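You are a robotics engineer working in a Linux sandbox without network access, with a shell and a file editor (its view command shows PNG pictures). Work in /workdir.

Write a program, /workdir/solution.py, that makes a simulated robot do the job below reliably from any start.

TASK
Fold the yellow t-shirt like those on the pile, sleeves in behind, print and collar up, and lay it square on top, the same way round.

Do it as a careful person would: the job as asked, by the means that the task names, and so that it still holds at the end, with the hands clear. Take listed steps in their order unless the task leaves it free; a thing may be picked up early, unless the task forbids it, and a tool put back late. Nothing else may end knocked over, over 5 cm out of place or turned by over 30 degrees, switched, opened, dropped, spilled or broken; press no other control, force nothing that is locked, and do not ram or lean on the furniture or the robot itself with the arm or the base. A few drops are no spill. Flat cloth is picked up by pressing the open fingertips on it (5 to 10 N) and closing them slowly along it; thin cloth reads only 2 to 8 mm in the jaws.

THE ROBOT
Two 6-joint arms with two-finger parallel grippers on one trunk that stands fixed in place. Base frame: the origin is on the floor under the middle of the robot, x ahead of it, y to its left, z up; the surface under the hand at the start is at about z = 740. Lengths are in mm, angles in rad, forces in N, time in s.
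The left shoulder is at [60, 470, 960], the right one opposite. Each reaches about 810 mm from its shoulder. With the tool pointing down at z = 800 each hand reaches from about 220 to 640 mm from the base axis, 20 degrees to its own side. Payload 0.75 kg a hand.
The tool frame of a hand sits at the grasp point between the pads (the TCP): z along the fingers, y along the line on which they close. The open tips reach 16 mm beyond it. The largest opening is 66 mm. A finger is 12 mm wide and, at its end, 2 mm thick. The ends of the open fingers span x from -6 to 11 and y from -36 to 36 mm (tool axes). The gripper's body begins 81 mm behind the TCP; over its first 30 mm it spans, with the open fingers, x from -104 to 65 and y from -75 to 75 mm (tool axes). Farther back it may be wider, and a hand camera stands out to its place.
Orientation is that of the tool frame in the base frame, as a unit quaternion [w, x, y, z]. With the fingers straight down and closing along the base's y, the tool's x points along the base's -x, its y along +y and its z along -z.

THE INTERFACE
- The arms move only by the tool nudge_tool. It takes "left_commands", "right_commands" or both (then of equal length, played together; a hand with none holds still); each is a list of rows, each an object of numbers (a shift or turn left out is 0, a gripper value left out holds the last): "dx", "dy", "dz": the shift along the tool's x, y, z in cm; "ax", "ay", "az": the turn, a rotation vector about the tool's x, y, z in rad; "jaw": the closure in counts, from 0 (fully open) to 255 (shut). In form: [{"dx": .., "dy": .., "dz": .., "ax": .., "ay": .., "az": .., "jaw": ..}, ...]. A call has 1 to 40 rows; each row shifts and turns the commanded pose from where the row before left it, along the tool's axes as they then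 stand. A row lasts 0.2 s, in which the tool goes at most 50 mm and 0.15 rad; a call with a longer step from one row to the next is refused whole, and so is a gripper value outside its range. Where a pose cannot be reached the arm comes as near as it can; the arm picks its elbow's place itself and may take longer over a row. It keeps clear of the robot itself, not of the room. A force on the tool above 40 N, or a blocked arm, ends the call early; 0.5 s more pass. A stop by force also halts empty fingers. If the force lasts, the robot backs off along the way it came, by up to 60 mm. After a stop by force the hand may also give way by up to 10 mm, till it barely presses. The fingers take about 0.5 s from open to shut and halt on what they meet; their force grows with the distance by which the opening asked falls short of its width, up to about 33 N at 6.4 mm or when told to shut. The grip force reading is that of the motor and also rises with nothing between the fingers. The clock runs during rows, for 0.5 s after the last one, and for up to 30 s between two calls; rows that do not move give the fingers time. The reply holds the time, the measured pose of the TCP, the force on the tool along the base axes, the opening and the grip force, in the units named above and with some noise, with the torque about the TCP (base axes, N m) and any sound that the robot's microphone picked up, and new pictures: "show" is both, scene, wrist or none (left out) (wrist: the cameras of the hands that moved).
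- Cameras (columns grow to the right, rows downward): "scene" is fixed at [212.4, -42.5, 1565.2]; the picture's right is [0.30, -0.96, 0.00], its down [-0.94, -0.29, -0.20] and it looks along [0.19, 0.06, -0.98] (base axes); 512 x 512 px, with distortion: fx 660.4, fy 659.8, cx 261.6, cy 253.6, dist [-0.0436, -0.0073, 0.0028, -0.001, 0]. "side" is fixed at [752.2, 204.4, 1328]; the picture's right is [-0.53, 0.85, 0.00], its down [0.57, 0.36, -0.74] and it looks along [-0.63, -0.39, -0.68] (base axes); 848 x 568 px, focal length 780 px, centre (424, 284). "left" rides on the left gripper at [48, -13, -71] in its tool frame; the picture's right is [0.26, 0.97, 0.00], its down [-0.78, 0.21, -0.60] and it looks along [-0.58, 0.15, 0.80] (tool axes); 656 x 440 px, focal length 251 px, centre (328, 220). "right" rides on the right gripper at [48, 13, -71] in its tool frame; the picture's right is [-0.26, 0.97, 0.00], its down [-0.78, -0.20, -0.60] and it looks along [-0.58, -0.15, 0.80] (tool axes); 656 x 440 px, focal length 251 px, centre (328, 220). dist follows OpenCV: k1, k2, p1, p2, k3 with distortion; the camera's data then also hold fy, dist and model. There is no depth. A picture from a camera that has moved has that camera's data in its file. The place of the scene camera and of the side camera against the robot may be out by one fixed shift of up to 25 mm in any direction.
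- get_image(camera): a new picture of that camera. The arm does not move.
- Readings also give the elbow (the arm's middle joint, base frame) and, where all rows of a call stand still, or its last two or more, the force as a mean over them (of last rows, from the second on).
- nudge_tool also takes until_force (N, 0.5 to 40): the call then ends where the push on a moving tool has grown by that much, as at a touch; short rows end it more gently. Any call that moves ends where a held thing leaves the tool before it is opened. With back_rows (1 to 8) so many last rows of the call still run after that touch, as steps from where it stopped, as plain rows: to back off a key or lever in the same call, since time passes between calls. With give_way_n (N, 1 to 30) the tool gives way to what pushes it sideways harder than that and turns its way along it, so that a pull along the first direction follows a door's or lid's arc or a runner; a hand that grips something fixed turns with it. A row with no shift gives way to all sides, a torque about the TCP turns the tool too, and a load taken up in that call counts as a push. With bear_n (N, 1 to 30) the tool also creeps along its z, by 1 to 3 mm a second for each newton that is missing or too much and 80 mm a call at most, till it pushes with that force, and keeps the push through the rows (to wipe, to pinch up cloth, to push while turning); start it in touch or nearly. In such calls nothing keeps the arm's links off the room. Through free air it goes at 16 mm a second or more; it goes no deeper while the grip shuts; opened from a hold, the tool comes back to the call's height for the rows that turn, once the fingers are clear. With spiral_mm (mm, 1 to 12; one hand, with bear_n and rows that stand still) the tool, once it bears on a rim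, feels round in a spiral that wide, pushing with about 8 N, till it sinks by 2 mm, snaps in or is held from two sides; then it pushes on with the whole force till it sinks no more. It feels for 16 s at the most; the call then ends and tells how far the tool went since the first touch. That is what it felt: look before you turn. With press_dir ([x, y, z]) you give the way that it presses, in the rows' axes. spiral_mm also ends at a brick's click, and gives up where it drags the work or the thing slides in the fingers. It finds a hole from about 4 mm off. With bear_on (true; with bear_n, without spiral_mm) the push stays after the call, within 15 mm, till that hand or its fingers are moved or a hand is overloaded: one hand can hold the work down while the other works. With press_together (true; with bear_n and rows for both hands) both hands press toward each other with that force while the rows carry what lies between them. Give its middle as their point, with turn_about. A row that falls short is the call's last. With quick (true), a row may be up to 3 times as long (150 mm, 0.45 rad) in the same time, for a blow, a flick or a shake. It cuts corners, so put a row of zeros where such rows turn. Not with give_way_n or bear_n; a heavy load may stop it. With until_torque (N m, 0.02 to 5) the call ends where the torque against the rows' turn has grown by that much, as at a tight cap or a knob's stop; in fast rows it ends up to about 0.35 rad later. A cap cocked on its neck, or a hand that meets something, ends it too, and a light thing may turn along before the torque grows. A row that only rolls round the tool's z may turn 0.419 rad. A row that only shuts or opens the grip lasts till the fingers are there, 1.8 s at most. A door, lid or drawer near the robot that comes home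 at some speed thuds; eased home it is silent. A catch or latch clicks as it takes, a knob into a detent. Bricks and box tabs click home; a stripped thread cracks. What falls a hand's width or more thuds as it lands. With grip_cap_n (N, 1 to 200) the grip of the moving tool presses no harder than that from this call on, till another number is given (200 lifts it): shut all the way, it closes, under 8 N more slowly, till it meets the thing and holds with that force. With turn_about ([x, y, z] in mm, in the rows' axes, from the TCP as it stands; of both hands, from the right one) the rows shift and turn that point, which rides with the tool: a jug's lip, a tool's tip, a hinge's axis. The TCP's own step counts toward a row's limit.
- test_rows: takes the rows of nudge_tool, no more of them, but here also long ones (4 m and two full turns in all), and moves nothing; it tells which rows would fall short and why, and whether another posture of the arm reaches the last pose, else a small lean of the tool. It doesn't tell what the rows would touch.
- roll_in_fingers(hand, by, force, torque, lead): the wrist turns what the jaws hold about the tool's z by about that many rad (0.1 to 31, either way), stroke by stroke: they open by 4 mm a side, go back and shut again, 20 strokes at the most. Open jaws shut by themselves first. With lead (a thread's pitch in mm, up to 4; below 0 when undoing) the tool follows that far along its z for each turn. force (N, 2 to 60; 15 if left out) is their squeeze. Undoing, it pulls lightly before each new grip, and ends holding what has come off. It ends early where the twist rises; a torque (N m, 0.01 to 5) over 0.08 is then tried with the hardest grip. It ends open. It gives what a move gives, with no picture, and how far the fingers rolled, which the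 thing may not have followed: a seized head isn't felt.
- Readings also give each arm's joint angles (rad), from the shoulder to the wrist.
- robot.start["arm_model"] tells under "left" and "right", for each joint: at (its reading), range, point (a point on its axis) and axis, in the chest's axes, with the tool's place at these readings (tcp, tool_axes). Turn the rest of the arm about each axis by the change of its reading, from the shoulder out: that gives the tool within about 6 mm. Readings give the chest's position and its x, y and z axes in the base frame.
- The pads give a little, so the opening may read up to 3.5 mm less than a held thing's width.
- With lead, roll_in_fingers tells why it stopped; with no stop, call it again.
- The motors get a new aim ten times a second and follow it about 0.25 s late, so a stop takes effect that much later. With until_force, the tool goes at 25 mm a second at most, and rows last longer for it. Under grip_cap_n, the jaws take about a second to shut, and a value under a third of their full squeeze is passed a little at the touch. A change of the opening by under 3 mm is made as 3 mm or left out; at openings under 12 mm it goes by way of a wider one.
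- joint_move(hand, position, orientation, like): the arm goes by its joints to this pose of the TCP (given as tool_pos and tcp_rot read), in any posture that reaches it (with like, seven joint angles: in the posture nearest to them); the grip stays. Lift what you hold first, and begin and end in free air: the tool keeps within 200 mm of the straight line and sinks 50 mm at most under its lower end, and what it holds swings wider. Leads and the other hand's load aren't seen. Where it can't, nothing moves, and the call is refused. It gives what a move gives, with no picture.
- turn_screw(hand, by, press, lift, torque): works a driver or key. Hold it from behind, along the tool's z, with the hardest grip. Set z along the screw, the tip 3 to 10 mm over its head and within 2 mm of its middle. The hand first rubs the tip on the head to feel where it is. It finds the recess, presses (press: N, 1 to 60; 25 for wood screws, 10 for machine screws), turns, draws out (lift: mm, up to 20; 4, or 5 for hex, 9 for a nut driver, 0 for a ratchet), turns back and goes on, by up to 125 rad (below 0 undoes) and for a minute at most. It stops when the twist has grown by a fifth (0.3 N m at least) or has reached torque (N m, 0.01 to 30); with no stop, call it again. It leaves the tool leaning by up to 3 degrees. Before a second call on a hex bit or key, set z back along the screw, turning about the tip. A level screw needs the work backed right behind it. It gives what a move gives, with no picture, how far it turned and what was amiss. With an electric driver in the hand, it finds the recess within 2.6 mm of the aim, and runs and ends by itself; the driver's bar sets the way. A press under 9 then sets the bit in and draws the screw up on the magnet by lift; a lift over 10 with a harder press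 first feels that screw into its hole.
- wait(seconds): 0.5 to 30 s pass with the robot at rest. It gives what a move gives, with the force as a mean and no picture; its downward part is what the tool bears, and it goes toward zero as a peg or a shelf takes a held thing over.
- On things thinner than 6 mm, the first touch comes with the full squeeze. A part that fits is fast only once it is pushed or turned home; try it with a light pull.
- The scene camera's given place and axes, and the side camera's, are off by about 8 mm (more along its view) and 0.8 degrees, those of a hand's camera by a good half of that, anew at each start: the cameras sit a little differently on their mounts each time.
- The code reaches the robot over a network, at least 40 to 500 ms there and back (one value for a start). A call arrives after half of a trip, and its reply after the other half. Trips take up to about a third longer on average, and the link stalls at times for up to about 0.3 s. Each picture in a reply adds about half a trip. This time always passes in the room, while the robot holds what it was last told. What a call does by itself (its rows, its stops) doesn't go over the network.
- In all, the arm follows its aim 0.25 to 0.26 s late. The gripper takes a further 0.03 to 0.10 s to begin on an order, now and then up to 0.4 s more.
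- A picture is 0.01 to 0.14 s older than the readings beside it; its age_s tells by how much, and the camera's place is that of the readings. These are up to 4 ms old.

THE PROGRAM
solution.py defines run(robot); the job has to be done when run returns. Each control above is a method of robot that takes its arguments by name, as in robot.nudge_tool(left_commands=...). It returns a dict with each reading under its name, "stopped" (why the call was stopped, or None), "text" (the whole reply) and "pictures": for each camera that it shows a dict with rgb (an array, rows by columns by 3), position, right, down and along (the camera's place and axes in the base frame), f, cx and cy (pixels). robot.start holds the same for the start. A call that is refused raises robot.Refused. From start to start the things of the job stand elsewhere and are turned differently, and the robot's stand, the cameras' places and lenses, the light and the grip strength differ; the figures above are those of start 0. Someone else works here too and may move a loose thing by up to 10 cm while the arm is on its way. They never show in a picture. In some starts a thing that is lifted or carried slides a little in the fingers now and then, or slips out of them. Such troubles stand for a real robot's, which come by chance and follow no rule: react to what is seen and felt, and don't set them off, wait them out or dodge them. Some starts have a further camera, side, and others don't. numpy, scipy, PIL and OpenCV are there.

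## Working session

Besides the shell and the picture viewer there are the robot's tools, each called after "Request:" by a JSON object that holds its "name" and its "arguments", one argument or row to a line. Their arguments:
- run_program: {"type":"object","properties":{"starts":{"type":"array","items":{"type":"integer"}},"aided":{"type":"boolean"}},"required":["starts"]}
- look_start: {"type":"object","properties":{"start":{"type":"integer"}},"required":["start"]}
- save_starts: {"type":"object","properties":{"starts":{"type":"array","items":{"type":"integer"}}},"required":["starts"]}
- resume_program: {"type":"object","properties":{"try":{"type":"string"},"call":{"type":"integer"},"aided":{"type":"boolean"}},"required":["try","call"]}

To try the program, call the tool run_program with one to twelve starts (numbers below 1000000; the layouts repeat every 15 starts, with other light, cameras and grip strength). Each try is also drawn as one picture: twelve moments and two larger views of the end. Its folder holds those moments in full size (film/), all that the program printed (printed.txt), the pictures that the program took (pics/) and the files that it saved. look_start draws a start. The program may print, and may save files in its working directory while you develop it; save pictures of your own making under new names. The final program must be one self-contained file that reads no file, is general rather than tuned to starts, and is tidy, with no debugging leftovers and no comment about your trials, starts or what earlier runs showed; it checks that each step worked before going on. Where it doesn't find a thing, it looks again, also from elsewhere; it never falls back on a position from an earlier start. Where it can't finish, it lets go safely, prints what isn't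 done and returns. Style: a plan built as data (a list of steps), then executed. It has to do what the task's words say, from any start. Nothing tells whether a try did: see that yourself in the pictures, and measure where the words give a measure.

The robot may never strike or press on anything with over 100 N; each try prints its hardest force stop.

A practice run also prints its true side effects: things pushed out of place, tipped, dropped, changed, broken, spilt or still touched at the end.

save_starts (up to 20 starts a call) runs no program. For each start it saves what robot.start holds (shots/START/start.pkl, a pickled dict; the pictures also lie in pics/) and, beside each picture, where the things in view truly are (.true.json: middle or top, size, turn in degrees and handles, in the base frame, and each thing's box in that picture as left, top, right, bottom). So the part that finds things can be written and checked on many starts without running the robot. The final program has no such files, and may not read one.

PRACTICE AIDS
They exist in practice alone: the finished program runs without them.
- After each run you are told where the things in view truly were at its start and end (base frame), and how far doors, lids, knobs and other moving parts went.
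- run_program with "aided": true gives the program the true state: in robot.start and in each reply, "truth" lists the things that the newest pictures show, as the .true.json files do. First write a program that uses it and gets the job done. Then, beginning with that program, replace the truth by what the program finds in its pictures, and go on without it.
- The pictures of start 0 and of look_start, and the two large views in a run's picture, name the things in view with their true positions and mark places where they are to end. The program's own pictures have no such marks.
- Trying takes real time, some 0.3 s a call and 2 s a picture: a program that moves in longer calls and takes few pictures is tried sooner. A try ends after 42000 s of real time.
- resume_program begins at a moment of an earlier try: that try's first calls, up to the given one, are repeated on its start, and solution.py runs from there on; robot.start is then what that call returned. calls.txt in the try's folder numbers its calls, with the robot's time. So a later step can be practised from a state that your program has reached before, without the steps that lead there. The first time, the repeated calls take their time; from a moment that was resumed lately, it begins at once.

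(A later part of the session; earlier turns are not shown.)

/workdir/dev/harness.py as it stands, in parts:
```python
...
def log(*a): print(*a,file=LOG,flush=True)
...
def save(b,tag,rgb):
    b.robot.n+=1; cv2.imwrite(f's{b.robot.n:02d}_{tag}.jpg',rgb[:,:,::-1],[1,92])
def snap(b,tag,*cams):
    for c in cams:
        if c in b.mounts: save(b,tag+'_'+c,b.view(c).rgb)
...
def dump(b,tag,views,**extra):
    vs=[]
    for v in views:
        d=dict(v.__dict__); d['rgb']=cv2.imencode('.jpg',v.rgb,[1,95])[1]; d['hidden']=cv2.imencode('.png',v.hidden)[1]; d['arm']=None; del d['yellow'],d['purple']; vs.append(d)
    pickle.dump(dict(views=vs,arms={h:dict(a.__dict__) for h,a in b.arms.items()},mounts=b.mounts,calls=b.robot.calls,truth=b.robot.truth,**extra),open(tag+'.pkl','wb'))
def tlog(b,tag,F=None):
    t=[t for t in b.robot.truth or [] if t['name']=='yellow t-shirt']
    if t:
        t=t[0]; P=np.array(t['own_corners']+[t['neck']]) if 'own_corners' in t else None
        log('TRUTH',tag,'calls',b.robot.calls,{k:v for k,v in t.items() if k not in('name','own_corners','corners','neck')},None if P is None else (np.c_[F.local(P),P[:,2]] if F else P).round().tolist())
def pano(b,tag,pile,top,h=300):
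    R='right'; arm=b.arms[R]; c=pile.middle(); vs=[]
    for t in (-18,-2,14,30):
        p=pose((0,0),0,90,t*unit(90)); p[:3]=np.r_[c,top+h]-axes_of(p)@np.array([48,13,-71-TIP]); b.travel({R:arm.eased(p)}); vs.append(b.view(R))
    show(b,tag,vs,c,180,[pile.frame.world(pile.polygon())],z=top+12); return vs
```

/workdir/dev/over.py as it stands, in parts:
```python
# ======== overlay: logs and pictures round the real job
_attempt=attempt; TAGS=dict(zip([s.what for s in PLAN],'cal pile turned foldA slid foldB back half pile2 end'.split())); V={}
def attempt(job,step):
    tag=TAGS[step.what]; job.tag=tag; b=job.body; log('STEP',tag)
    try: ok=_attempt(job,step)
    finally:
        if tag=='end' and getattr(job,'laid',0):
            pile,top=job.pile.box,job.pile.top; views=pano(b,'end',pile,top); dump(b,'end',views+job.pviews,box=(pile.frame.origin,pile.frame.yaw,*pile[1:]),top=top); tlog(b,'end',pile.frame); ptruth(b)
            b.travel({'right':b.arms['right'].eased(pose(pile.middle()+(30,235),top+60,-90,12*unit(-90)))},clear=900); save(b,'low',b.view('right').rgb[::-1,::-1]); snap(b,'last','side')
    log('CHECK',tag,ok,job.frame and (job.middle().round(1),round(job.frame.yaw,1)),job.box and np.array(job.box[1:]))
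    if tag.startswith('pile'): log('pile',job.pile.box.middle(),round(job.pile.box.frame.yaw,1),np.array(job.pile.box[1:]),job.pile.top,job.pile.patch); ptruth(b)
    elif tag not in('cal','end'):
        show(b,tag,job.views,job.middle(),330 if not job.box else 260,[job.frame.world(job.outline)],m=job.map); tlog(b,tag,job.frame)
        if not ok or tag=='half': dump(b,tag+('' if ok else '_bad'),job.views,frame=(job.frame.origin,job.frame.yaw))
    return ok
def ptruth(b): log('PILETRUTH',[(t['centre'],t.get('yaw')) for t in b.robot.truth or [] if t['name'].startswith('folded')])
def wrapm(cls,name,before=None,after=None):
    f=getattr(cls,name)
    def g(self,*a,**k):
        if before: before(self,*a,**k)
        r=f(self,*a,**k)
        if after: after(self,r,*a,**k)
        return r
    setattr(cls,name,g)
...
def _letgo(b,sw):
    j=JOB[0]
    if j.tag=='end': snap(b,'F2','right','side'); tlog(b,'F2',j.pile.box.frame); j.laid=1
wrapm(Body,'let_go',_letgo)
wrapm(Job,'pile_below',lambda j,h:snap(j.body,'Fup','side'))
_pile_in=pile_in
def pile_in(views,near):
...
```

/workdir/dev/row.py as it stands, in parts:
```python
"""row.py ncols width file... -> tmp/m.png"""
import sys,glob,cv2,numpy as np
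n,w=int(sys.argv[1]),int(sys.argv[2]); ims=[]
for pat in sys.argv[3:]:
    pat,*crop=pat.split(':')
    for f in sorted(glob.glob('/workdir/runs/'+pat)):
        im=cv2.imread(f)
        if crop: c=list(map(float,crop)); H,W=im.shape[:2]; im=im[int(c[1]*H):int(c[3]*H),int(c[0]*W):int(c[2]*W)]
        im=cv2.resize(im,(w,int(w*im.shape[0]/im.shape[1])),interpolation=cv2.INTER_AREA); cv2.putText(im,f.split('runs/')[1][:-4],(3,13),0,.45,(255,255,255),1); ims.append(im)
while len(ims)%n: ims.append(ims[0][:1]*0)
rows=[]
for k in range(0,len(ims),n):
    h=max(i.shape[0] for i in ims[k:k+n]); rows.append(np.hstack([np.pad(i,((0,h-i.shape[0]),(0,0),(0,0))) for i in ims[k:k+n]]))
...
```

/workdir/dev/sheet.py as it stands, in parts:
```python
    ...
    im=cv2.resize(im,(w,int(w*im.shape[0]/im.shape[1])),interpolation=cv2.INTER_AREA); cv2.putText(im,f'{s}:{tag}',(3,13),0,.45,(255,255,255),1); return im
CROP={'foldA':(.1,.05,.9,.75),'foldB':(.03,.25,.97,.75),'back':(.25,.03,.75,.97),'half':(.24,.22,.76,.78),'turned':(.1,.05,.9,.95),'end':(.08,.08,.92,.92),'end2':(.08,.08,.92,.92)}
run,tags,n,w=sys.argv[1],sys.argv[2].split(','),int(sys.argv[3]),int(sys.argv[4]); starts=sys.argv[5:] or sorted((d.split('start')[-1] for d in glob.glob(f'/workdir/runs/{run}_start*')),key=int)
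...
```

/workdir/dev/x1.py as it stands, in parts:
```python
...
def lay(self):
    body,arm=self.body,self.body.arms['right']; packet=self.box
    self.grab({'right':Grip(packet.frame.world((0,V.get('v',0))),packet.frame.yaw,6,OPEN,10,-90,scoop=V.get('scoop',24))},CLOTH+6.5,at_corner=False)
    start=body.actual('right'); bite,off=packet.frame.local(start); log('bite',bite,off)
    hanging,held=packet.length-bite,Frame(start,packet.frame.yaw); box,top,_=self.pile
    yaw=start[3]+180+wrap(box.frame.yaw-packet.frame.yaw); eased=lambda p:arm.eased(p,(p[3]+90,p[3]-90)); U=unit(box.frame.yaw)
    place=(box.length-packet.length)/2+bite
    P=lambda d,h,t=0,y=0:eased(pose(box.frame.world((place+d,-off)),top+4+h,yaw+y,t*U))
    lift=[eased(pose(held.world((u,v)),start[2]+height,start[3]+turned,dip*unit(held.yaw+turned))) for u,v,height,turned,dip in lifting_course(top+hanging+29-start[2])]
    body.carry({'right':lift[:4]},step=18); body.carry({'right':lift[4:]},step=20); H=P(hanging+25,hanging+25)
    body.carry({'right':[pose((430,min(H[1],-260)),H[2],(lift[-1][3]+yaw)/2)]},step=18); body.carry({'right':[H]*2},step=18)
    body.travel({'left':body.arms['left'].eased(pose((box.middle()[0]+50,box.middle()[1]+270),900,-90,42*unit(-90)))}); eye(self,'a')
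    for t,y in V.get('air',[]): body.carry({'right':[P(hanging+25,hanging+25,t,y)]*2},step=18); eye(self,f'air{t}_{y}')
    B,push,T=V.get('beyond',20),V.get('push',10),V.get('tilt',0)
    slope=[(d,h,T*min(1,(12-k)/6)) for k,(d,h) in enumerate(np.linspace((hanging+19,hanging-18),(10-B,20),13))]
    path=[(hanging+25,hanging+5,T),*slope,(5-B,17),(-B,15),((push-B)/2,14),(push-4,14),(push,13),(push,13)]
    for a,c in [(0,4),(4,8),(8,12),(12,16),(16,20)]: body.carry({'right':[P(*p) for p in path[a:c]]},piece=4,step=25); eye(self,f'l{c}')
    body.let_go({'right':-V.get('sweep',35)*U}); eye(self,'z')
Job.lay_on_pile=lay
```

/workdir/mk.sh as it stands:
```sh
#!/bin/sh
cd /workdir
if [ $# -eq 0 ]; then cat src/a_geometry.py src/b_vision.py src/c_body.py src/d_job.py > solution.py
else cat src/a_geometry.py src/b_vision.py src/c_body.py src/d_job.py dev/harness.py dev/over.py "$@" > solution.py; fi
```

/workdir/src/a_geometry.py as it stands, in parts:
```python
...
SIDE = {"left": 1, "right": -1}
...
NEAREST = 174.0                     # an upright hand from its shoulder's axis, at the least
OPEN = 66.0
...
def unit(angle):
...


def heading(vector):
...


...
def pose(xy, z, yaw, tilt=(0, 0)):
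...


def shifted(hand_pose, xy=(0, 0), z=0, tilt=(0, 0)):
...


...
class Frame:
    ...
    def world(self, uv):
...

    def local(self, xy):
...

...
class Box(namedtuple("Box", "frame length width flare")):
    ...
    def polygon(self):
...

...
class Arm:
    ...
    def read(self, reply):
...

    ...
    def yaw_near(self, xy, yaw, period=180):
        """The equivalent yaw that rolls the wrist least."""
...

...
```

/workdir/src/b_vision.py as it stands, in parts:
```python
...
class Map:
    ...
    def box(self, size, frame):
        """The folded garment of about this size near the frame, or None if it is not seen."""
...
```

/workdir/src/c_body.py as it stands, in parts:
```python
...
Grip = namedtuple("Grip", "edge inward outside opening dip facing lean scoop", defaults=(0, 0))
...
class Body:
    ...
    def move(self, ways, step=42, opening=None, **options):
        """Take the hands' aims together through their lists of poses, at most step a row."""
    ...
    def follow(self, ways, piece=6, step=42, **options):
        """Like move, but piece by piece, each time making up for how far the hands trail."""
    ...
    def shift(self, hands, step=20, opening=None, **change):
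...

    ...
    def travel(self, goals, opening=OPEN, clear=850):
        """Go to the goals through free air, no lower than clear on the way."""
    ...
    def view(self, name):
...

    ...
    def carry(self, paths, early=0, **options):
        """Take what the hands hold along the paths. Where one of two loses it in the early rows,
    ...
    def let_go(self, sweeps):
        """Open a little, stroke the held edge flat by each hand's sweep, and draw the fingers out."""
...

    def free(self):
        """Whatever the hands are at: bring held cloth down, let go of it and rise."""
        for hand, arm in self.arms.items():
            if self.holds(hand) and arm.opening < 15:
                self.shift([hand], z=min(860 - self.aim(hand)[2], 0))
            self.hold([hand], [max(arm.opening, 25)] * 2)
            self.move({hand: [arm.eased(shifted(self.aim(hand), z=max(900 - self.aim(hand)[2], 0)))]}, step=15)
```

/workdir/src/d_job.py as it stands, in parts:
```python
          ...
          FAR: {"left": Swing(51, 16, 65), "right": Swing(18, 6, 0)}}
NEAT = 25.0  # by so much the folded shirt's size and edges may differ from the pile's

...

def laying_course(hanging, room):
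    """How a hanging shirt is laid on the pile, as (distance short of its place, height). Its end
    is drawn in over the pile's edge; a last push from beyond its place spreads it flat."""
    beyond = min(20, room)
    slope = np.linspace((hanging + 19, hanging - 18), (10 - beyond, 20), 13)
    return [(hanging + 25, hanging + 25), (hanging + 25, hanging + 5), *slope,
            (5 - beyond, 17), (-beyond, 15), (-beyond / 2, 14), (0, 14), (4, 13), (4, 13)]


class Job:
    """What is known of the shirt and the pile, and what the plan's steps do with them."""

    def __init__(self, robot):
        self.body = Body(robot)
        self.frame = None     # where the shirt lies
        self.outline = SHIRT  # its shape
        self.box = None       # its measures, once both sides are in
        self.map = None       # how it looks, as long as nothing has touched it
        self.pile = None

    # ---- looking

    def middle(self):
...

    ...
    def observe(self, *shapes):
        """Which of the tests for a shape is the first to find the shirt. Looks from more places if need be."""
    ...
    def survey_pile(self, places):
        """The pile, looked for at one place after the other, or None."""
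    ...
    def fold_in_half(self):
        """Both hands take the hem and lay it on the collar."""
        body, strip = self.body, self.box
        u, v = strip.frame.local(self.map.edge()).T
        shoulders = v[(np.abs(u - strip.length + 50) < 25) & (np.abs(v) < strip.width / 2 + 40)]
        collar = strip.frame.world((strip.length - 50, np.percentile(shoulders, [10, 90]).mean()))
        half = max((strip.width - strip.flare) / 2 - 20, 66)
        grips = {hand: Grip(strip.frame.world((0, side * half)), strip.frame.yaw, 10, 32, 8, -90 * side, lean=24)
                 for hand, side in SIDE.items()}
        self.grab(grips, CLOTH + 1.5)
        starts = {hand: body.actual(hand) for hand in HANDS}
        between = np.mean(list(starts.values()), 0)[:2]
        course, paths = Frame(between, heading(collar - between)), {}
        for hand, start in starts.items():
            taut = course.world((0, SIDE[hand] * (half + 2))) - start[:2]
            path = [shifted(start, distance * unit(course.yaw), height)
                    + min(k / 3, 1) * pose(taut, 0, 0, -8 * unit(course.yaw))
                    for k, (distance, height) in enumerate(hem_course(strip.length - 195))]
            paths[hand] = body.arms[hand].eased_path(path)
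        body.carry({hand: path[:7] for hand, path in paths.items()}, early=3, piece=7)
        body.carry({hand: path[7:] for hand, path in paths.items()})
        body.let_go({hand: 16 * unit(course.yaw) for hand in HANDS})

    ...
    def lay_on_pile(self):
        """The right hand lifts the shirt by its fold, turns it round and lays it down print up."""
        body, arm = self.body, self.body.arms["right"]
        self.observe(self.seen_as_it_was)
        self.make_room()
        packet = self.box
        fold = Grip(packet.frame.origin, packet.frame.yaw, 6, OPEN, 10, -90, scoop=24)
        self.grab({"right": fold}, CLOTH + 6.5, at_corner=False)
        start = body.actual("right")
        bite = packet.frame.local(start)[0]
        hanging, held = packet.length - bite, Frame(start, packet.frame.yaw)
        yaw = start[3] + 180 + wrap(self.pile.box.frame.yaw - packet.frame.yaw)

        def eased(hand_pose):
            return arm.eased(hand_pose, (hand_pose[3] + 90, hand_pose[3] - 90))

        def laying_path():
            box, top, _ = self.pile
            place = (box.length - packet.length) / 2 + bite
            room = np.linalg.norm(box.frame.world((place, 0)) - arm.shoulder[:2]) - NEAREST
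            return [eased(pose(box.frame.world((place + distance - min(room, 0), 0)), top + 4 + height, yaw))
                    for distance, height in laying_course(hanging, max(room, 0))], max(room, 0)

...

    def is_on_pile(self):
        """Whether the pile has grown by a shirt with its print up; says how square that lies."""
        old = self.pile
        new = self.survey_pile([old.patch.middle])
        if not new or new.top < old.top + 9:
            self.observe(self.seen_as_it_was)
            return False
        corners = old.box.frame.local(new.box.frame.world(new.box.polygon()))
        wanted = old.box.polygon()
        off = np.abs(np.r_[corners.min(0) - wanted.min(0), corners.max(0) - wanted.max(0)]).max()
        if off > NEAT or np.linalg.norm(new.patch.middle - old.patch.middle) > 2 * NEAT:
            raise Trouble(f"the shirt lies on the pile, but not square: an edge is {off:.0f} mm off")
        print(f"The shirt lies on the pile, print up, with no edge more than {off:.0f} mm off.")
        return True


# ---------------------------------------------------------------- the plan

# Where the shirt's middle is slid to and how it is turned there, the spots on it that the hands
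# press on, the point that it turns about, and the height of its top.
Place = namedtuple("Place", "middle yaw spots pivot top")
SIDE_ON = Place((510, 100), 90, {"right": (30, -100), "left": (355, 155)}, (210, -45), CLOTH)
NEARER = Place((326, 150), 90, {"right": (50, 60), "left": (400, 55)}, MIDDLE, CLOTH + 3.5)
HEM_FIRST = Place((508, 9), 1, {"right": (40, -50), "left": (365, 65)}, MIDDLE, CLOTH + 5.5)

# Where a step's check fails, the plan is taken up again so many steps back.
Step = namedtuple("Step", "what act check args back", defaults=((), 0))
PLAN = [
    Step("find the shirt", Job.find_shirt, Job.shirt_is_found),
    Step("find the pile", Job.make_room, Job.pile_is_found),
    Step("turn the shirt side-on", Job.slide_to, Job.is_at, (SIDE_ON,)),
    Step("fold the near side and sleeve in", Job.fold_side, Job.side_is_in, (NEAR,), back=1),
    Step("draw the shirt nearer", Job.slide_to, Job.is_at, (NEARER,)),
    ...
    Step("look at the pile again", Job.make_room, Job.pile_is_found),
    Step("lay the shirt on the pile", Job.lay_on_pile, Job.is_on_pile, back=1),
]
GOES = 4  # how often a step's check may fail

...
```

View /workdir/tmp/m.png

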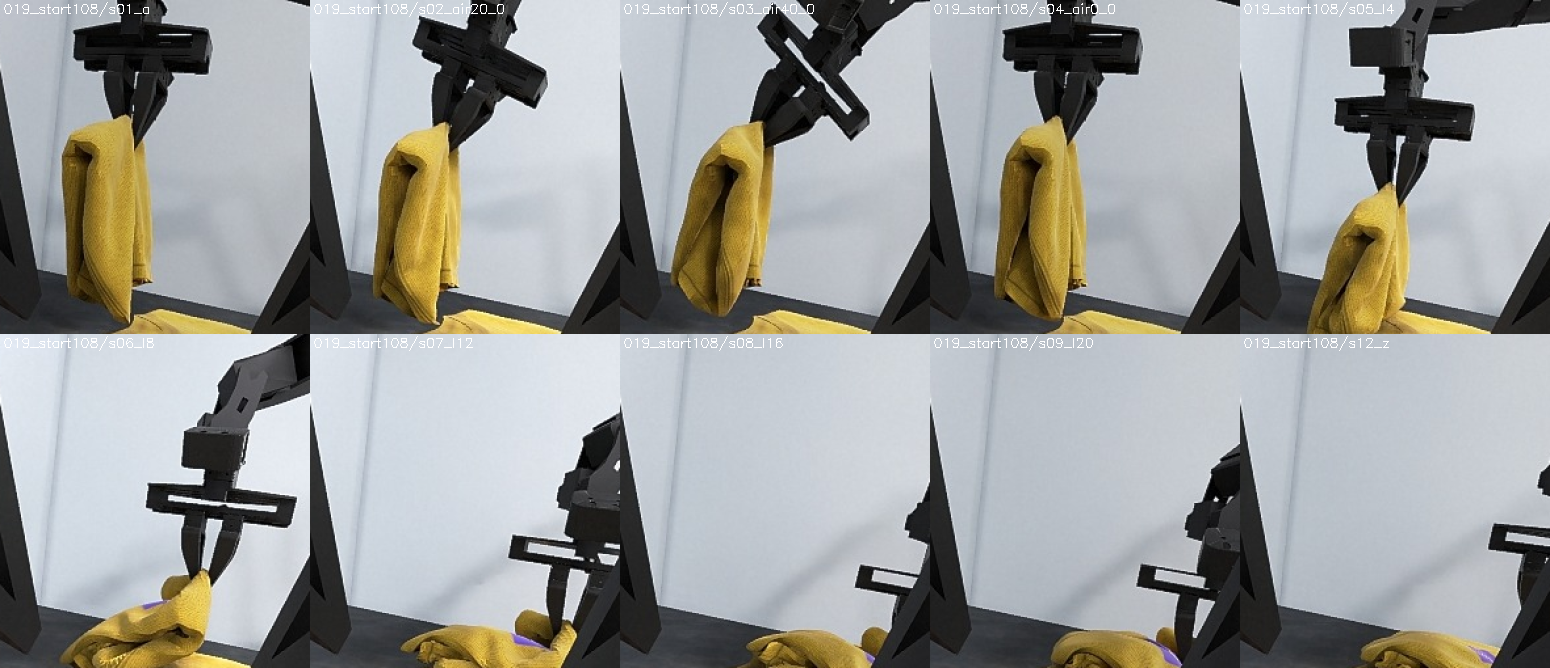

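```bash
cd /workdir && python3 - <<'E'
s=open('dev/x1.py').read()
a=s.index("    body.travel({'left'"); b=s.index("Job.lay_on_pile=lay")
s=s[:a]+'''    D,tail=V.get('d',25),V['tail']; B=-tail[0]; h=V.get('h',14)
    path=[(hanging+D,hanging+25),(hanging+D,hanging+5),*np.linspace((hanging+D-6,hanging-V.get('dip',18)),(10-B,20),13),(5-B,17)]
    body.carry({'right':[P(*p) for p in path]},piece=4,step=25)
    last=5-B
    for d in tail:
        body.carry({'right':[P(x,h) for x in np.linspace(last,d,int(abs(d-last)/12)+2)[1:]]+[P(d,h)]},piece=6,step=25); last=d
    body.let_go({'right':-V.get('sweep',35)*U})
'''+s[b:]
s=s.replace("H=P(hanging+25,hanging+25)","H=P(hanging+V.get('d',25),hanging+25)")
open('dev/x2.py','w').write(s)
E
cat > dev/r.sh <<'E'
#!/bin/sh
cd /workdir; python3 dev/mkres.py ${R:-018} ${S:-108} ${X:-dev/x2.py} "dict($1)" >/dev/null; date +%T
E
chmod +x dev/r.sh; dev/r.sh "v=-6,tail=[-32,8]"
```

```text
08:16:40
```

Request:
{"name": "resume_program", "arguments": {
  "try": "018_start108",
  "call": 236,
  "aided": true
}}

```text
start 108: the program ran to its end; ended at 369 s after 39 calls; force stops 0; side effects: none; picture: runs/020_start108/film.png
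truly, at the start (base frame, mm): yellow t-shirt middle [462.0, 153.0, 742.0], its own corners (two of the hem, then the upper outer ends) [[279.0, -65.0, 742.0], [196.0, 257.0, 742.0], [511.0, 426.0, 743.0], [636.0, -63.0, 743.0]], the middle of its top edge [658.0, 204.0, 742.0], 100% lying open; folded yellow t-shirt middle [412.0, -341.0, 792.0], turned -100.0 degrees; folded yellow t-shirt middle [421.0, -351.0, 771.0], turned -99.0 degrees; folded yellow t-shirt middle [416.0, -345.0, 750.0], turned -101.0 degrees
truly, at the end (base frame, mm): yellow t-shirt middle [393.0, -343.0, 820.0], its own corners (two of the hem, then the upper outer ends) [[483.0, -312.0, 809.0], [470.0, -377.0, 813.0], [416.0, -319.0, 814.0], [403.0, -384.0, 812.0]], the middle of its top edge [501.0, -360.0, 804.0], 24% lying open; folded yellow t-shirt middle [412.0, -341.0, 792.0], turned -100.0 degrees; folded yellow t-shirt middle [421.0, -351.0, 771.0], turned -99.0 degrees; folded yellow t-shirt middle [416.0, -345.0, 750.0], turned -101.0 degrees
```

```bash
/workdir/dev/r.sh "v=-6,tail=[0,28,-5,10]"
```

```text
08:26:19
```

Request:
{"name": "resume_program", "arguments": {
  "try": "018_start108",
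  "call": 236,
  "aided": true
}}

```text
start 108: the program ran to its end; ended at 374 s after 44 calls; force stops 0; side effects: none; picture: runs/021_start108/film.png
truly, at the start (base frame, mm): yellow t-shirt middle [462.0, 153.0, 742.0], its own corners (two of the hem, then the upper outer ends) [[279.0, -65.0, 742.0], [196.0, 257.0, 742.0], [511.0, 426.0, 743.0], [636.0, -63.0, 743.0]], the middle of its top edge [658.0, 204.0, 742.0], 100% lying open; folded yellow t-shirt middle [412.0, -341.0, 792.0], turned -100.0 degrees; folded yellow t-shirt middle [421.0, -351.0, 771.0], turned -99.0 degrees; folded yellow t-shirt middle [416.0, -345.0, 750.0], turned -101.0 degrees
truly, at the end (base frame, mm): yellow t-shirt middle [397.0, -338.0, 818.0], its own corners (two of the hem, then the upper outer ends) [[493.0, -298.0, 808.0], [478.0, -370.0, 818.0], [421.0, -313.0, 814.0], [413.0, -373.0, 812.0]], the middle of its top edge [504.0, -347.0, 808.0], 25% lying open; folded yellow t-shirt middle [412.0, -341.0, 792.0], turned -100.0 degrees; folded yellow t-shirt middle [421.0, -351.0, 771.0], turned -99.0 degrees; folded yellow t-shirt middle [416.0, -345.0, 750.0], turned -101.0 degrees
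```

```bash
/workdir/dev/r.sh "v=-6,tail=[-20,8],d=50,dip=28"
```

```text
08:37:07
```

Request:
{"name": "resume_program", "arguments": {
  "try": "018_start108",
  "call": 236,
  "aided": true
}}

```text
start 108: the program ran to its end; ended at 370 s after 40 calls; force stops 0; side effects: none; picture: runs/022_start108/film.png
truly, at the start (base frame, mm): yellow t-shirt middle [462.0, 153.0, 742.0], its own corners (two of the hem, then the upper outer ends) [[279.0, -65.0, 742.0], [196.0, 257.0, 742.0], [511.0, 426.0, 743.0], [636.0, -63.0, 743.0]], the middle of its top edge [658.0, 204.0, 742.0], 100% lying open; folded yellow t-shirt middle [412.0, -341.0, 792.0], turned -100.0 degrees; folded yellow t-shirt middle [421.0, -351.0, 771.0], turned -99.0 degrees; folded yellow t-shirt middle [416.0, -345.0, 750.0], turned -101.0 degrees
truly, at the end (base frame, mm): yellow t-shirt middle [388.0, -335.0, 817.0], its own corners (two of the hem, then the upper outer ends) [[490.0, -311.0, 810.0], [475.0, -367.0, 813.0], [418.0, -314.0, 823.0], [409.0, -369.0, 816.0]], the middle of its top edge [496.0, -341.0, 811.0], 27% lying open; folded yellow t-shirt middle [412.0, -341.0, 792.0], turned -100.0 degrees; folded yellow t-shirt middle [421.0, -351.0, 771.0], turned -99.0 degrees; folded yellow t-shirt middle [416.0, -345.0, 750.0], turned -101.0 degrees
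```

```bash
/workdir/dev/r.sh "v=-6,tail=[-20,6],scoop=12,sweep=22"
```

```text
08:46:38
```

Request:
{"name": "resume_program", "arguments": {
  "try": "018_start108",
  "call": 236,
  "aided": true
}}

```text
start 108: the program ran to its end; ended at 369 s after 39 calls; force stops 0; side effects: none; picture: runs/023_start108/film.png
truly, at the start (base frame, mm): yellow t-shirt middle [462.0, 153.0, 742.0], its own corners (two of the hem, then the upper outer ends) [[279.0, -65.0, 742.0], [196.0, 257.0, 742.0], [511.0, 426.0, 743.0], [636.0, -63.0, 743.0]], the middle of its top edge [658.0, 204.0, 742.0], 100% lying open; folded yellow t-shirt middle [412.0, -341.0, 792.0], turned -100.0 degrees; folded yellow t-shirt middle [421.0, -351.0, 771.0], turned -99.0 degrees; folded yellow t-shirt middle [416.0, -345.0, 750.0], turned -101.0 degrees
truly, at the end (base frame, mm): yellow t-shirt middle [378.0, -331.0, 816.0], its own corners (two of the hem, then the upper outer ends) [[475.0, -286.0, 811.0], [456.0, -355.0, 824.0], [410.0, -315.0, 817.0], [398.0, -366.0, 815.0]], the middle of its top edge [494.0, -344.0, 812.0], 28% lying open; folded yellow t-shirt middle [412.0, -341.0, 792.0], turned -100.0 degrees; folded yellow t-shirt middle [421.0, -351.0, 771.0], turned -99.0 degrees; folded yellow t-shirt middle [416.0, -345.0, 750.0], turned -101.0 degrees
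```

```bash
cd /workdir; for r in 020 021 022 023; do grep -E "bite|TRUTH end" runs/${r}_start108/log.txt | sed -E "s/TRUTH.*top_z//; s/\.0//g" | tr '\n' ' '; echo; done; python3 dev/row.py 4 380 '02[0-3]_start108/s*_end.jpg:.08:.08:.92:.92'
```

```text
bite 53.10199334629045 -1269984665871619 ': 870, 'lies_open': 0.24} [[176, 32, 809], [172, -34, 813], [111, 17, 814], [107, -49, 812], [201, -13, 804]] 
bite 50.70405705744527 -0.25774812794785107 ': 868, 'lies_open': 0.25} [[185, 48, 808], [179, -26, 818], [115, 23, 814], [115, -37, 812], [202, 1, 808]] 
bite 48.714375452972725 0.5408639314676007 ': 867, 'lies_open': 0.27} [[183, 34, 810], [176, -23, 813], [112, 22, 823], [111, -34, 816], [193, 5, 811]] 
bite 40.11245840006296 -3.133101662840322 ': 855, 'lies_open': 0.28} [[165, 57, 811], [155, -14, 824], [104, 20, 817], [99, -32, 815], [192, 2, 812]] 
```

View /workdir/tmp/m.png

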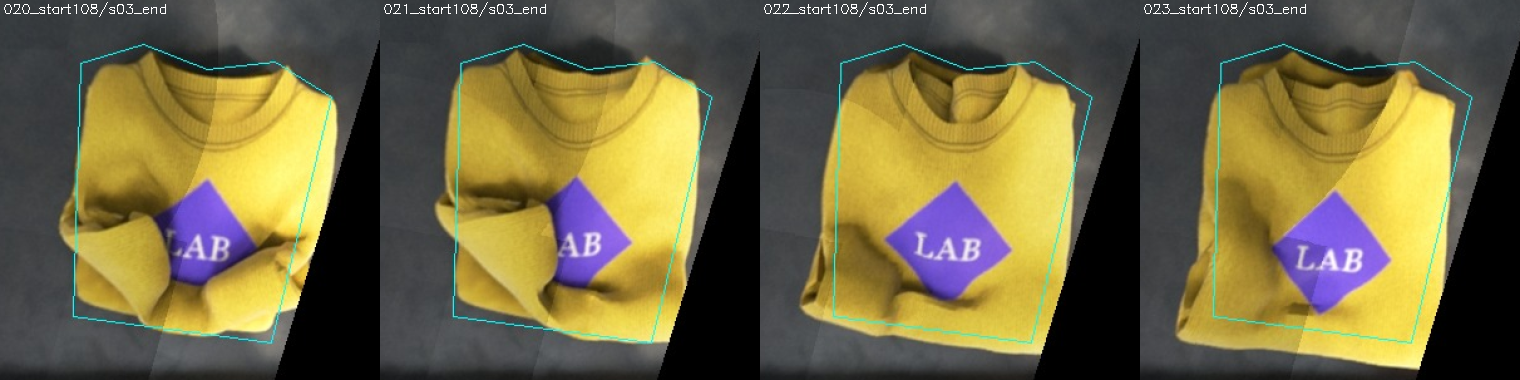

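```bash
cd /workdir && python3 - <<'E'
s=open('dev/x2.py').read()
s=s.replace("6,OPEN,10,-90,scoop=V.get('scoop',24))","6,V.get('op',OPEN),10,-90,scoop=V.get('scoop',V.get('op',OPEN)/2-7))")
s+='''
def after(j):
    b=j.body; arm=b.arms['right']; box,top,_=j.pile
    for u,v,yaw,op,z in V.get('pats',[]):
        xy=box.frame.world((u,v)); P=lambda h:arm.eased(pose(xy,top+h,box.frame.yaw+yaw))
        b.travel({'right':P(90)},opening=op,clear=890); b.follow({'right':[P(h) for h in (70,55,45,z+8,z,z,z)]},piece=3,step=10); b.move({'right':[P(90)]},step=15)
    if V.get('pats'): pano(b,'end',box,top); tlog(b,'end',box.frame)
'''
open('dev/x2.py','w').write(s)
E
dev/r.sh "v=-6,tail=[-20,8],op=46,sweep=22,pats=[(40,62,90,50,20),(40,-62,90,50,20)]"
```

```text
08:56:47
```

Request:
{"name": "resume_program", "arguments": {
  "try": "018_start108",
  "call": 236,
  "aided": true
}}

```text
start 108: the program ran to its end; ended at 394 s after 58 calls; force stops 0; side effects: none; picture: runs/024_start108/film.png
truly, at the start (base frame, mm): yellow t-shirt middle [462.0, 153.0, 742.0], its own corners (two of the hem, then the upper outer ends) [[279.0, -65.0, 742.0], [196.0, 257.0, 742.0], [511.0, 426.0, 743.0], [636.0, -63.0, 743.0]], the middle of its top edge [658.0, 204.0, 742.0], 100% lying open; folded yellow t-shirt middle [412.0, -341.0, 792.0], turned -100.0 degrees; folded yellow t-shirt middle [421.0, -351.0, 771.0], turned -99.0 degrees; folded yellow t-shirt middle [416.0, -345.0, 750.0], turned -101.0 degrees
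truly, at the end (base frame, mm): yellow t-shirt middle [399.0, -343.0, 822.0], its own corners (two of the hem, then the upper outer ends) [[460.0, -332.0, 816.0], [461.0, -393.0, 815.0], [458.0, -344.0, 827.0], [456.0, -378.0, 809.0]], the middle of its top edge [473.0, -375.0, 804.0], 24% lying open; folded yellow t-shirt middle [412.0, -341.0, 792.0], turned -100.0 degrees; folded yellow t-shirt middle [421.0, -351.0, 771.0], turned -99.0 degrees; folded yellow t-shirt middle [416.0, -345.0, 750.0], turned -101.0 degrees
```

```bash
/workdir/dev/r.sh "v=-6,tail=[-20,8],op=36,sweep=14,d=45,dip=26,pats=[(130,0,90,66,22)]"
```

```text
09:07:04
```

Request:
{"name": "resume_program", "arguments": {
  "try": "018_start108",
  "call": 236,
  "aided": true
}}

```text
start 108: the program ran to its end; ended at 387 s after 53 calls; force stops 0; side effects: none; picture: runs/025_start108/film.png
truly, at the start (base frame, mm): yellow t-shirt middle [462.0, 153.0, 742.0], its own corners (two of the hem, then the upper outer ends) [[279.0, -65.0, 742.0], [196.0, 257.0, 742.0], [511.0, 426.0, 743.0], [636.0, -63.0, 743.0]], the middle of its top edge [658.0, 204.0, 742.0], 100% lying open; folded yellow t-shirt middle [412.0, -341.0, 792.0], turned -100.0 degrees; folded yellow t-shirt middle [421.0, -351.0, 771.0], turned -99.0 degrees; folded yellow t-shirt middle [416.0, -345.0, 750.0], turned -101.0 degrees
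truly, at the end (base frame, mm): yellow t-shirt middle [409.0, -345.0, 820.0], its own corners (two of the hem, then the upper outer ends) [[490.0, -322.0, 804.0], [502.0, -427.0, 805.0], [479.0, -339.0, 822.0], [482.0, -370.0, 809.0]], the middle of its top edge [485.0, -390.0, 812.0], 24% lying open; folded yellow t-shirt middle [412.0, -341.0, 792.0], turned -100.0 degrees; folded yellow t-shirt middle [421.0, -351.0, 771.0], turned -99.0 degrees; folded yellow t-shirt middle [416.0, -345.0, 750.0], turned -101.0 degrees
```

```bash
cd /workdir; for r in 024 025; do grep -E "bite|TRUTH end" runs/${r}_start108/log.txt | sed -E "s/TRUTH.*top_z//; s/\.0,/,/g" | tr '\n' ' '; grep pinch runs/${r}_start108/log.txt | tail -n 1; done; python3 dev/row.py 4 380 '02[45]_start108/s*_end.jpg:.08:.08:.92:.92'
```

```text
bite 32.537266394991654 -0.7884702784145948 ': 861, 'lies_open': 0.22} [[157, 9, 816.0], [166, -50, 815.0], [156, -3, 827.0], [158, -37, 809.0], [174, -30, 804.0]] ': 857, 'lies_open': 0.24} [[156, 10, 816.0], [165, -51, 815.0], [156, -3, 827.0], [158, -36, 809.0], [175, -31, 804.0]] #11 t=332 w=8324 lay>grab>pinch r [396.1  13.2 745.5 -87.9  11.    1.2] e[-0.3  8.6  7. ] Fz8.3 o7.8
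bite 22.69197042721254 -1.0594228920535569 ': 857, 'lies_open': 0.23} [[184, 18, 806.0], [212, -74, 805.0], [179, 8, 834.0], [184, -19, 811.0], [191, -38, 811.0]] ': 851, 'lies_open': 0.24} [[185, 23, 804.0], [210, -79, 805.0], [176, 5, 822.0], [183, -25, 809.0], [189, -45, 812.0]] #11 t=332 w=8931 lay>grab>pinch r [386.3  12.5 743.5 -88.1  10.7   0.9] e[-1.6  8.7  7. ] Fz8.0 o4.7
```

View /workdir/tmp/m.png

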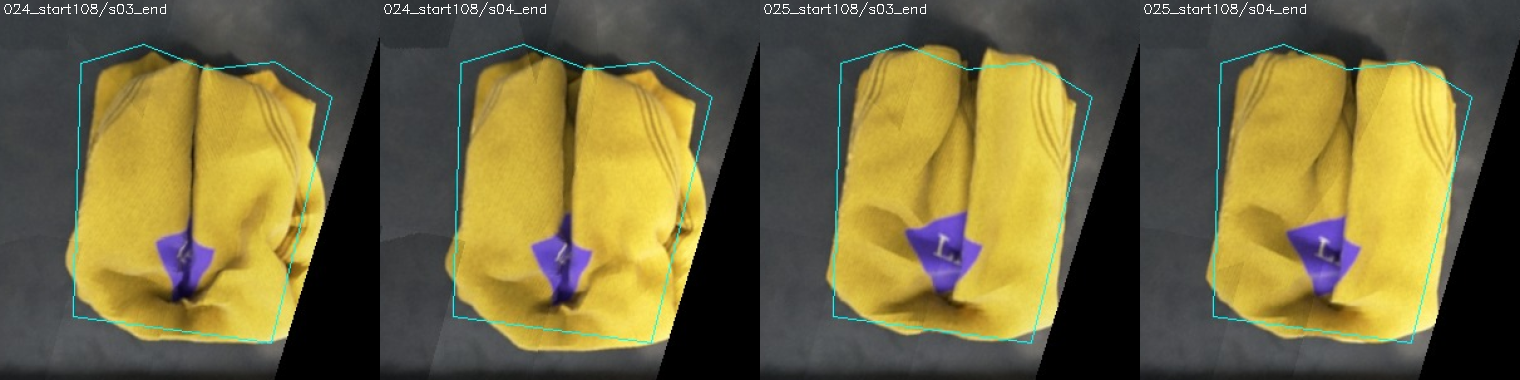

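```bash
cd /workdir && python3 - <<'E'
s=open('dev/x2.py').read()
s=s[:s.index("def after(j):")]+'''
def after(j):
    b=j.body; arm=b.arms['right']; box,top,_=j.pile
    for group in V.get('strokes',[]):
        for a,c,op,z0,z1 in group:
            a,c=np.array(a,float),np.array(c,float); P=lambda uv,h:arm.eased(pose(box.frame.world(uv),top+h,box.frame.yaw+heading(a-c)))
            b.travel({'right':P(a,95)},opening=op,clear=890); b.follow({'right':[P(a,h) for h in (70,55,z0+6,z0,z0)]},piece=3,step=14)
            b.follow({'right':[P(a+(c-a)*t,z0+(z1-z0)*t) for t in np.linspace(0,1,9)[1:]]},piece=4,step=18); b.shift(['right'],z=60)
        pano(b,'end',box,top); tlog(b,'end',box.frame)
'''
open('dev/x2.py','w').write(s)
E
dev/r.sh "v=-6,tail=[-32,8],strokes=[[((125,0),(0,0),66,40,34)],[((120,5),(5,85),20,36,30),((120,-5),(5,-85),20,36,30)]]"
```

```text
09:17:25
```

Request:
{"name": "resume_program", "arguments": {
  "try": "018_start108",
  "call": 236,
  "aided": true
}}

```text
start 108: the program ran to its end; ended at 430 s after 80 calls; force stops 0; side effects: none; picture: runs/026_start108/film.png
truly, at the start (base frame, mm): yellow t-shirt middle [462.0, 153.0, 742.0], its own corners (two of the hem, then the upper outer ends) [[279.0, -65.0, 742.0], [196.0, 257.0, 742.0], [511.0, 426.0, 743.0], [636.0, -63.0, 743.0]], the middle of its top edge [658.0, 204.0, 742.0], 100% lying open; folded yellow t-shirt middle [412.0, -341.0, 792.0], turned -100.0 degrees; folded yellow t-shirt middle [421.0, -351.0, 771.0], turned -99.0 degrees; folded yellow t-shirt middle [416.0, -345.0, 750.0], turned -101.0 degrees
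truly, at the end (base frame, mm): yellow t-shirt middle [382.0, -330.0, 814.0], its own corners (two of the hem, then the upper outer ends) [[483.0, -284.0, 809.0], [475.0, -369.0, 818.0], [418.0, -311.0, 817.0], [409.0, -371.0, 813.0]], the middle of its top edge [492.0, -340.0, 804.0], 29% lying open; folded yellow t-shirt middle [412.0, -341.0, 792.0], turned -100.0 degrees; folded yellow t-shirt middle [421.0, -351.0, 771.0], turned -99.0 degrees; folded yellow t-shirt middle [416.0, -345.0, 750.0], turned -101.0 degrees
```

```bash
cd /workdir; for r in 026; do grep -E "bite|TRUTH end" runs/${r}_start108/log.txt | sed -E "s/TRUTH.*top_z//; s/\.0,/,/g"; done; python3 dev/row.py 3 380 '026_start108/s*_end.jpg:.08:.08:.92:.92'
```

```text
bite 51.325578109106964 -0.7358965074334374
': 865, 'lies_open': 0.25} [[170, 55, 806.0], [180, -29, 823.0], [114, 24, 817.0], [113, -34, 813.0], [194, 1, 805.0]]
': 862, 'lies_open': 0.28} [[172, 57, 808.0], [179, -28, 822.0], [113, 25, 817.0], [112, -35, 813.0], [194, 5, 806.0]]
': 838, 'lies_open': 0.29} [[173, 60, 809.0], [176, -25, 818.0], [112, 25, 817.0], [111, -36, 813.0], [189, 6, 804.0]]
```

View /workdir/tmp/m.png

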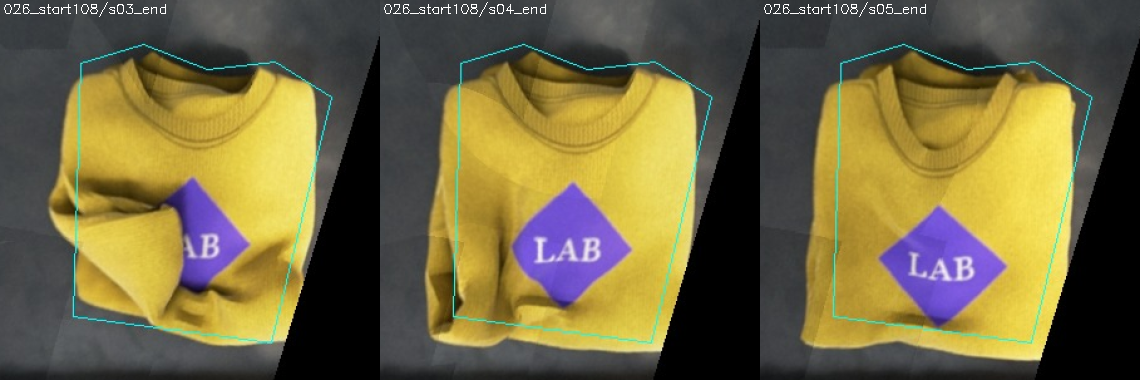

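```bash
cd /workdir && python3 - <<'E'
p='src/d_job.py'; s=open(p).read()
old=s[s.index("def laying_course"):s.index("class Job:")]
new='''def laying_course(hanging, room):
    """How a hanging shirt is laid on the pile, as (distance short of its place, height). Its end
    is drawn in over the pile's edge; a last push from beyond its place spreads the collar."""
    beyond = min(30, room)
    slope = np.linspace((hanging + 19, hanging - 22), (10 - beyond, 20), 13)
    return [(hanging + 25, hanging + 25), (hanging + 25, hanging + 5), *slope, (5 - beyond, 17),
            *np.linspace((-beyond, 15), (0, 14), 4), (0, 14)]


'''
s=s.replace(old,new)
s=s.replace('''NEAT = 25.0 ''','''AHEAD = 18.0  # smoothing draws the shirt back by about this much, so it is laid down ahead of its place
NEAT = 25.0 ''')
s=s.replace('''            taut = course.world((0, SIDE[hand] * (half + 2))) - start[:2]
''','''            taut = (SIDE[hand] * (half + 2) - course.local(start)[1]) * course.axes[1]
''')
s=s.replace('''fold = Grip(packet.frame.origin, packet.frame.yaw, 6, OPEN, 10, -90, scoop=24)''','''fold = Grip(packet.frame.world((0, -6)), packet.frame.yaw, 6, OPEN, 10, -90, scoop=24)''')
s=s.replace("bite = packet.frame.local(start)[0]","bite, aside = packet.frame.local(start)")
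s=s.replace("place = (box.length - packet.length) / 2 + bite\n","place = (box.length - packet.length) / 2 + bite + AHEAD\n")
s=s.replace("(place + distance - min(room, 0), 0)","(place + distance - min(room, 0), -aside)")
old=s[s.index("    def is_on_pile"):s.index("# ---------------------------------------------------------------- the plan")]
new='''    def is_on_pile(self):
        """Whether the pile has grown by a shirt with its print up."""
        self.laid = self.survey_pile([self.pile.patch.middle])
        if self.laid and self.laid.top > self.pile.top + 9:
            return True
        self.observe(self.seen_as_it_was)
        return False

    def smooth(self):
        """Light strokes from the middle to the corners of the fold lay those flat."""
        box, top, _ = self.pile
        for side in (1, -1):
            self.body.stroke("right", box.frame.world((120, 5 * side)), box.frame.world((10, 85 * side)), top + 36, top + 30)

    def is_neat(self):
        """Whether the print shows whole and the edges lie on those of the pile."""
        old, new = self.pile, self.survey_pile([self.pile.patch.middle])
        if not new:
            return False
        corners = old.box.frame.local(new.box.frame.world(new.box.polygon()))
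        wanted = old.box.polygon()
        off = np.abs(np.r_[corners.min(0) - wanted.min(0), corners.max(0) - wanted.max(0)]).max()
        print(f"The shirt lies on the pile, print up, with no edge more than {off:.0f} mm off.")
        return True


'''
s=s.replace(old,new)
s=s.replace('''Job.is_on_pile, back=1),
''','''Job.is_on_pile, back=1),
    Step("smooth it out", Job.smooth, Job.is_neat),
''')
s=s.replace("        self.pile = None\n","        self.pile = None\n        self.laid = None      # the pile with the shirt on it\n")
open(p,'w').write(s)
p='src/c_body.py'; s=open(p).read()
s=s.replace('''    def free(self):''','''    def stroke(self, hand, start, end, first_z, last_z, opening=20):
        """Brush over the cloth from start to end, as far as the arm has room."""
        arm = self.arms[hand]
        points = np.linspace((*start, first_z), (*end, last_z), 9)
        path = [arm.eased(pose(point, point[2], arm.yaw_near(start, heading(start - end)))) for point in points
                if np.linalg.norm(point[:2] - arm.shoulder[:2]) > NEAREST]
        self.travel({hand: shifted(path[0], z=60)}, opening, clear=first_z + 60)
        self.follow({hand: [shifted(path[0], z=z) for z in (34, 19, 6, 0, 0)]}, piece=3, step=14)
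        self.follow({hand: path[1:]}, piece=4, step=18)
        self.shift([hand], z=60)

    def free(self):''')
open(p,'w').write(s)
p='dev/over.py'; s=open(p).read()
s=s.replace("half pile2 end'","half pile2 end neat'")
old=s[s.index("        if tag=='end' and"):s.index("    log('CHECK'")]
new='''        if tag in('end','neat') and getattr(job,'laid',0):
            pile,top=job.pile.box,job.pile.top; views=pano(b,tag,pile,top); dump(b,tag,job.pviews,box=(pile.frame.origin,pile.frame.yaw,*pile[1:]),top=top); tlog(b,tag,pile.frame); ptruth(b)
            if tag=='neat':
                if 'after' in globals(): after(job)
                b.travel({'right':b.arms['right'].eased(pose(pile.middle()+(30,235),top+60,-90,12*unit(-90)))},clear=900); save(b,'low',b.view('right').rgb[::-1,::-1])
'''
s=s.replace(old,new).replace("not in('cal','end')","not in('cal','end','neat')").replace("snap(b,'F2','right','side'); tlog(b,'F2',j.pile.box.frame); j.laid=1","tlog(b,'F2',j.pile.box.frame)").replace("wrapm(Job,'pile_below',lambda j,h:snap(j.body,'Fup','side'))\n","")
open(p,'w').write(s)
E
sed -i "s/'end2':(.08,.08,.92,.92)/'end2':(.08,.08,.92,.92),'neat':(.08,.08,.92,.92)/" dev/sheet.py
cat > dev/v27.py <<'E'
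VARIANTS={k:dict(z=(36,30) if i%2 else (40,33),wide=i%4<2) for i,k in enumerate([0,1,2,3,4,5,6,7,9,11,12,13])}
def setup(v):
    def smooth(self):
        box,top,_=self.pile; W=box.frame.world; a,b=v['z']
        if v['wide']: self.body.stroke('right',W((125,0)),W((10,0)),top+42,top+36,66)
        for side in (1,-1): self.body.stroke('right',W((120,5*side)),W((10,85*side)),top+a,top+b)
    PLAN[-1]=PLAN[-1]._replace(act=smooth)
def after(j):
    box,top,_=j.pile; W=box.frame.world; a,b=V['z']
    for side in (1,-1): j.body.stroke('right',W((125,12*side)),W((195,80*side)),top+a,top+b-6)
    pano(j.body,'end2',box,top); tlog(j.body,'end2',box.frame)
E
./mk.sh dev/v27.py && NW=20 python3 dev/fake.py 5 2>&1 | tail -8
```

```text
The shirt lies on the pile, print up, with no edge more than 1 mm off.
5 time 411 warnings 3
    ('left', 'short', 7, ((270.0), (80.0), (760.0), (-90.0), (10.0), (-20.0)))
    ('left', 'short', 7, ((570.0), (250.0), (820.0), (-120.0), (-0.0), (0.0)))
    ('right', 'short', 8, ((560.0), (-70.0), (770.0), (90.0), (0.0), (30.0)))
```

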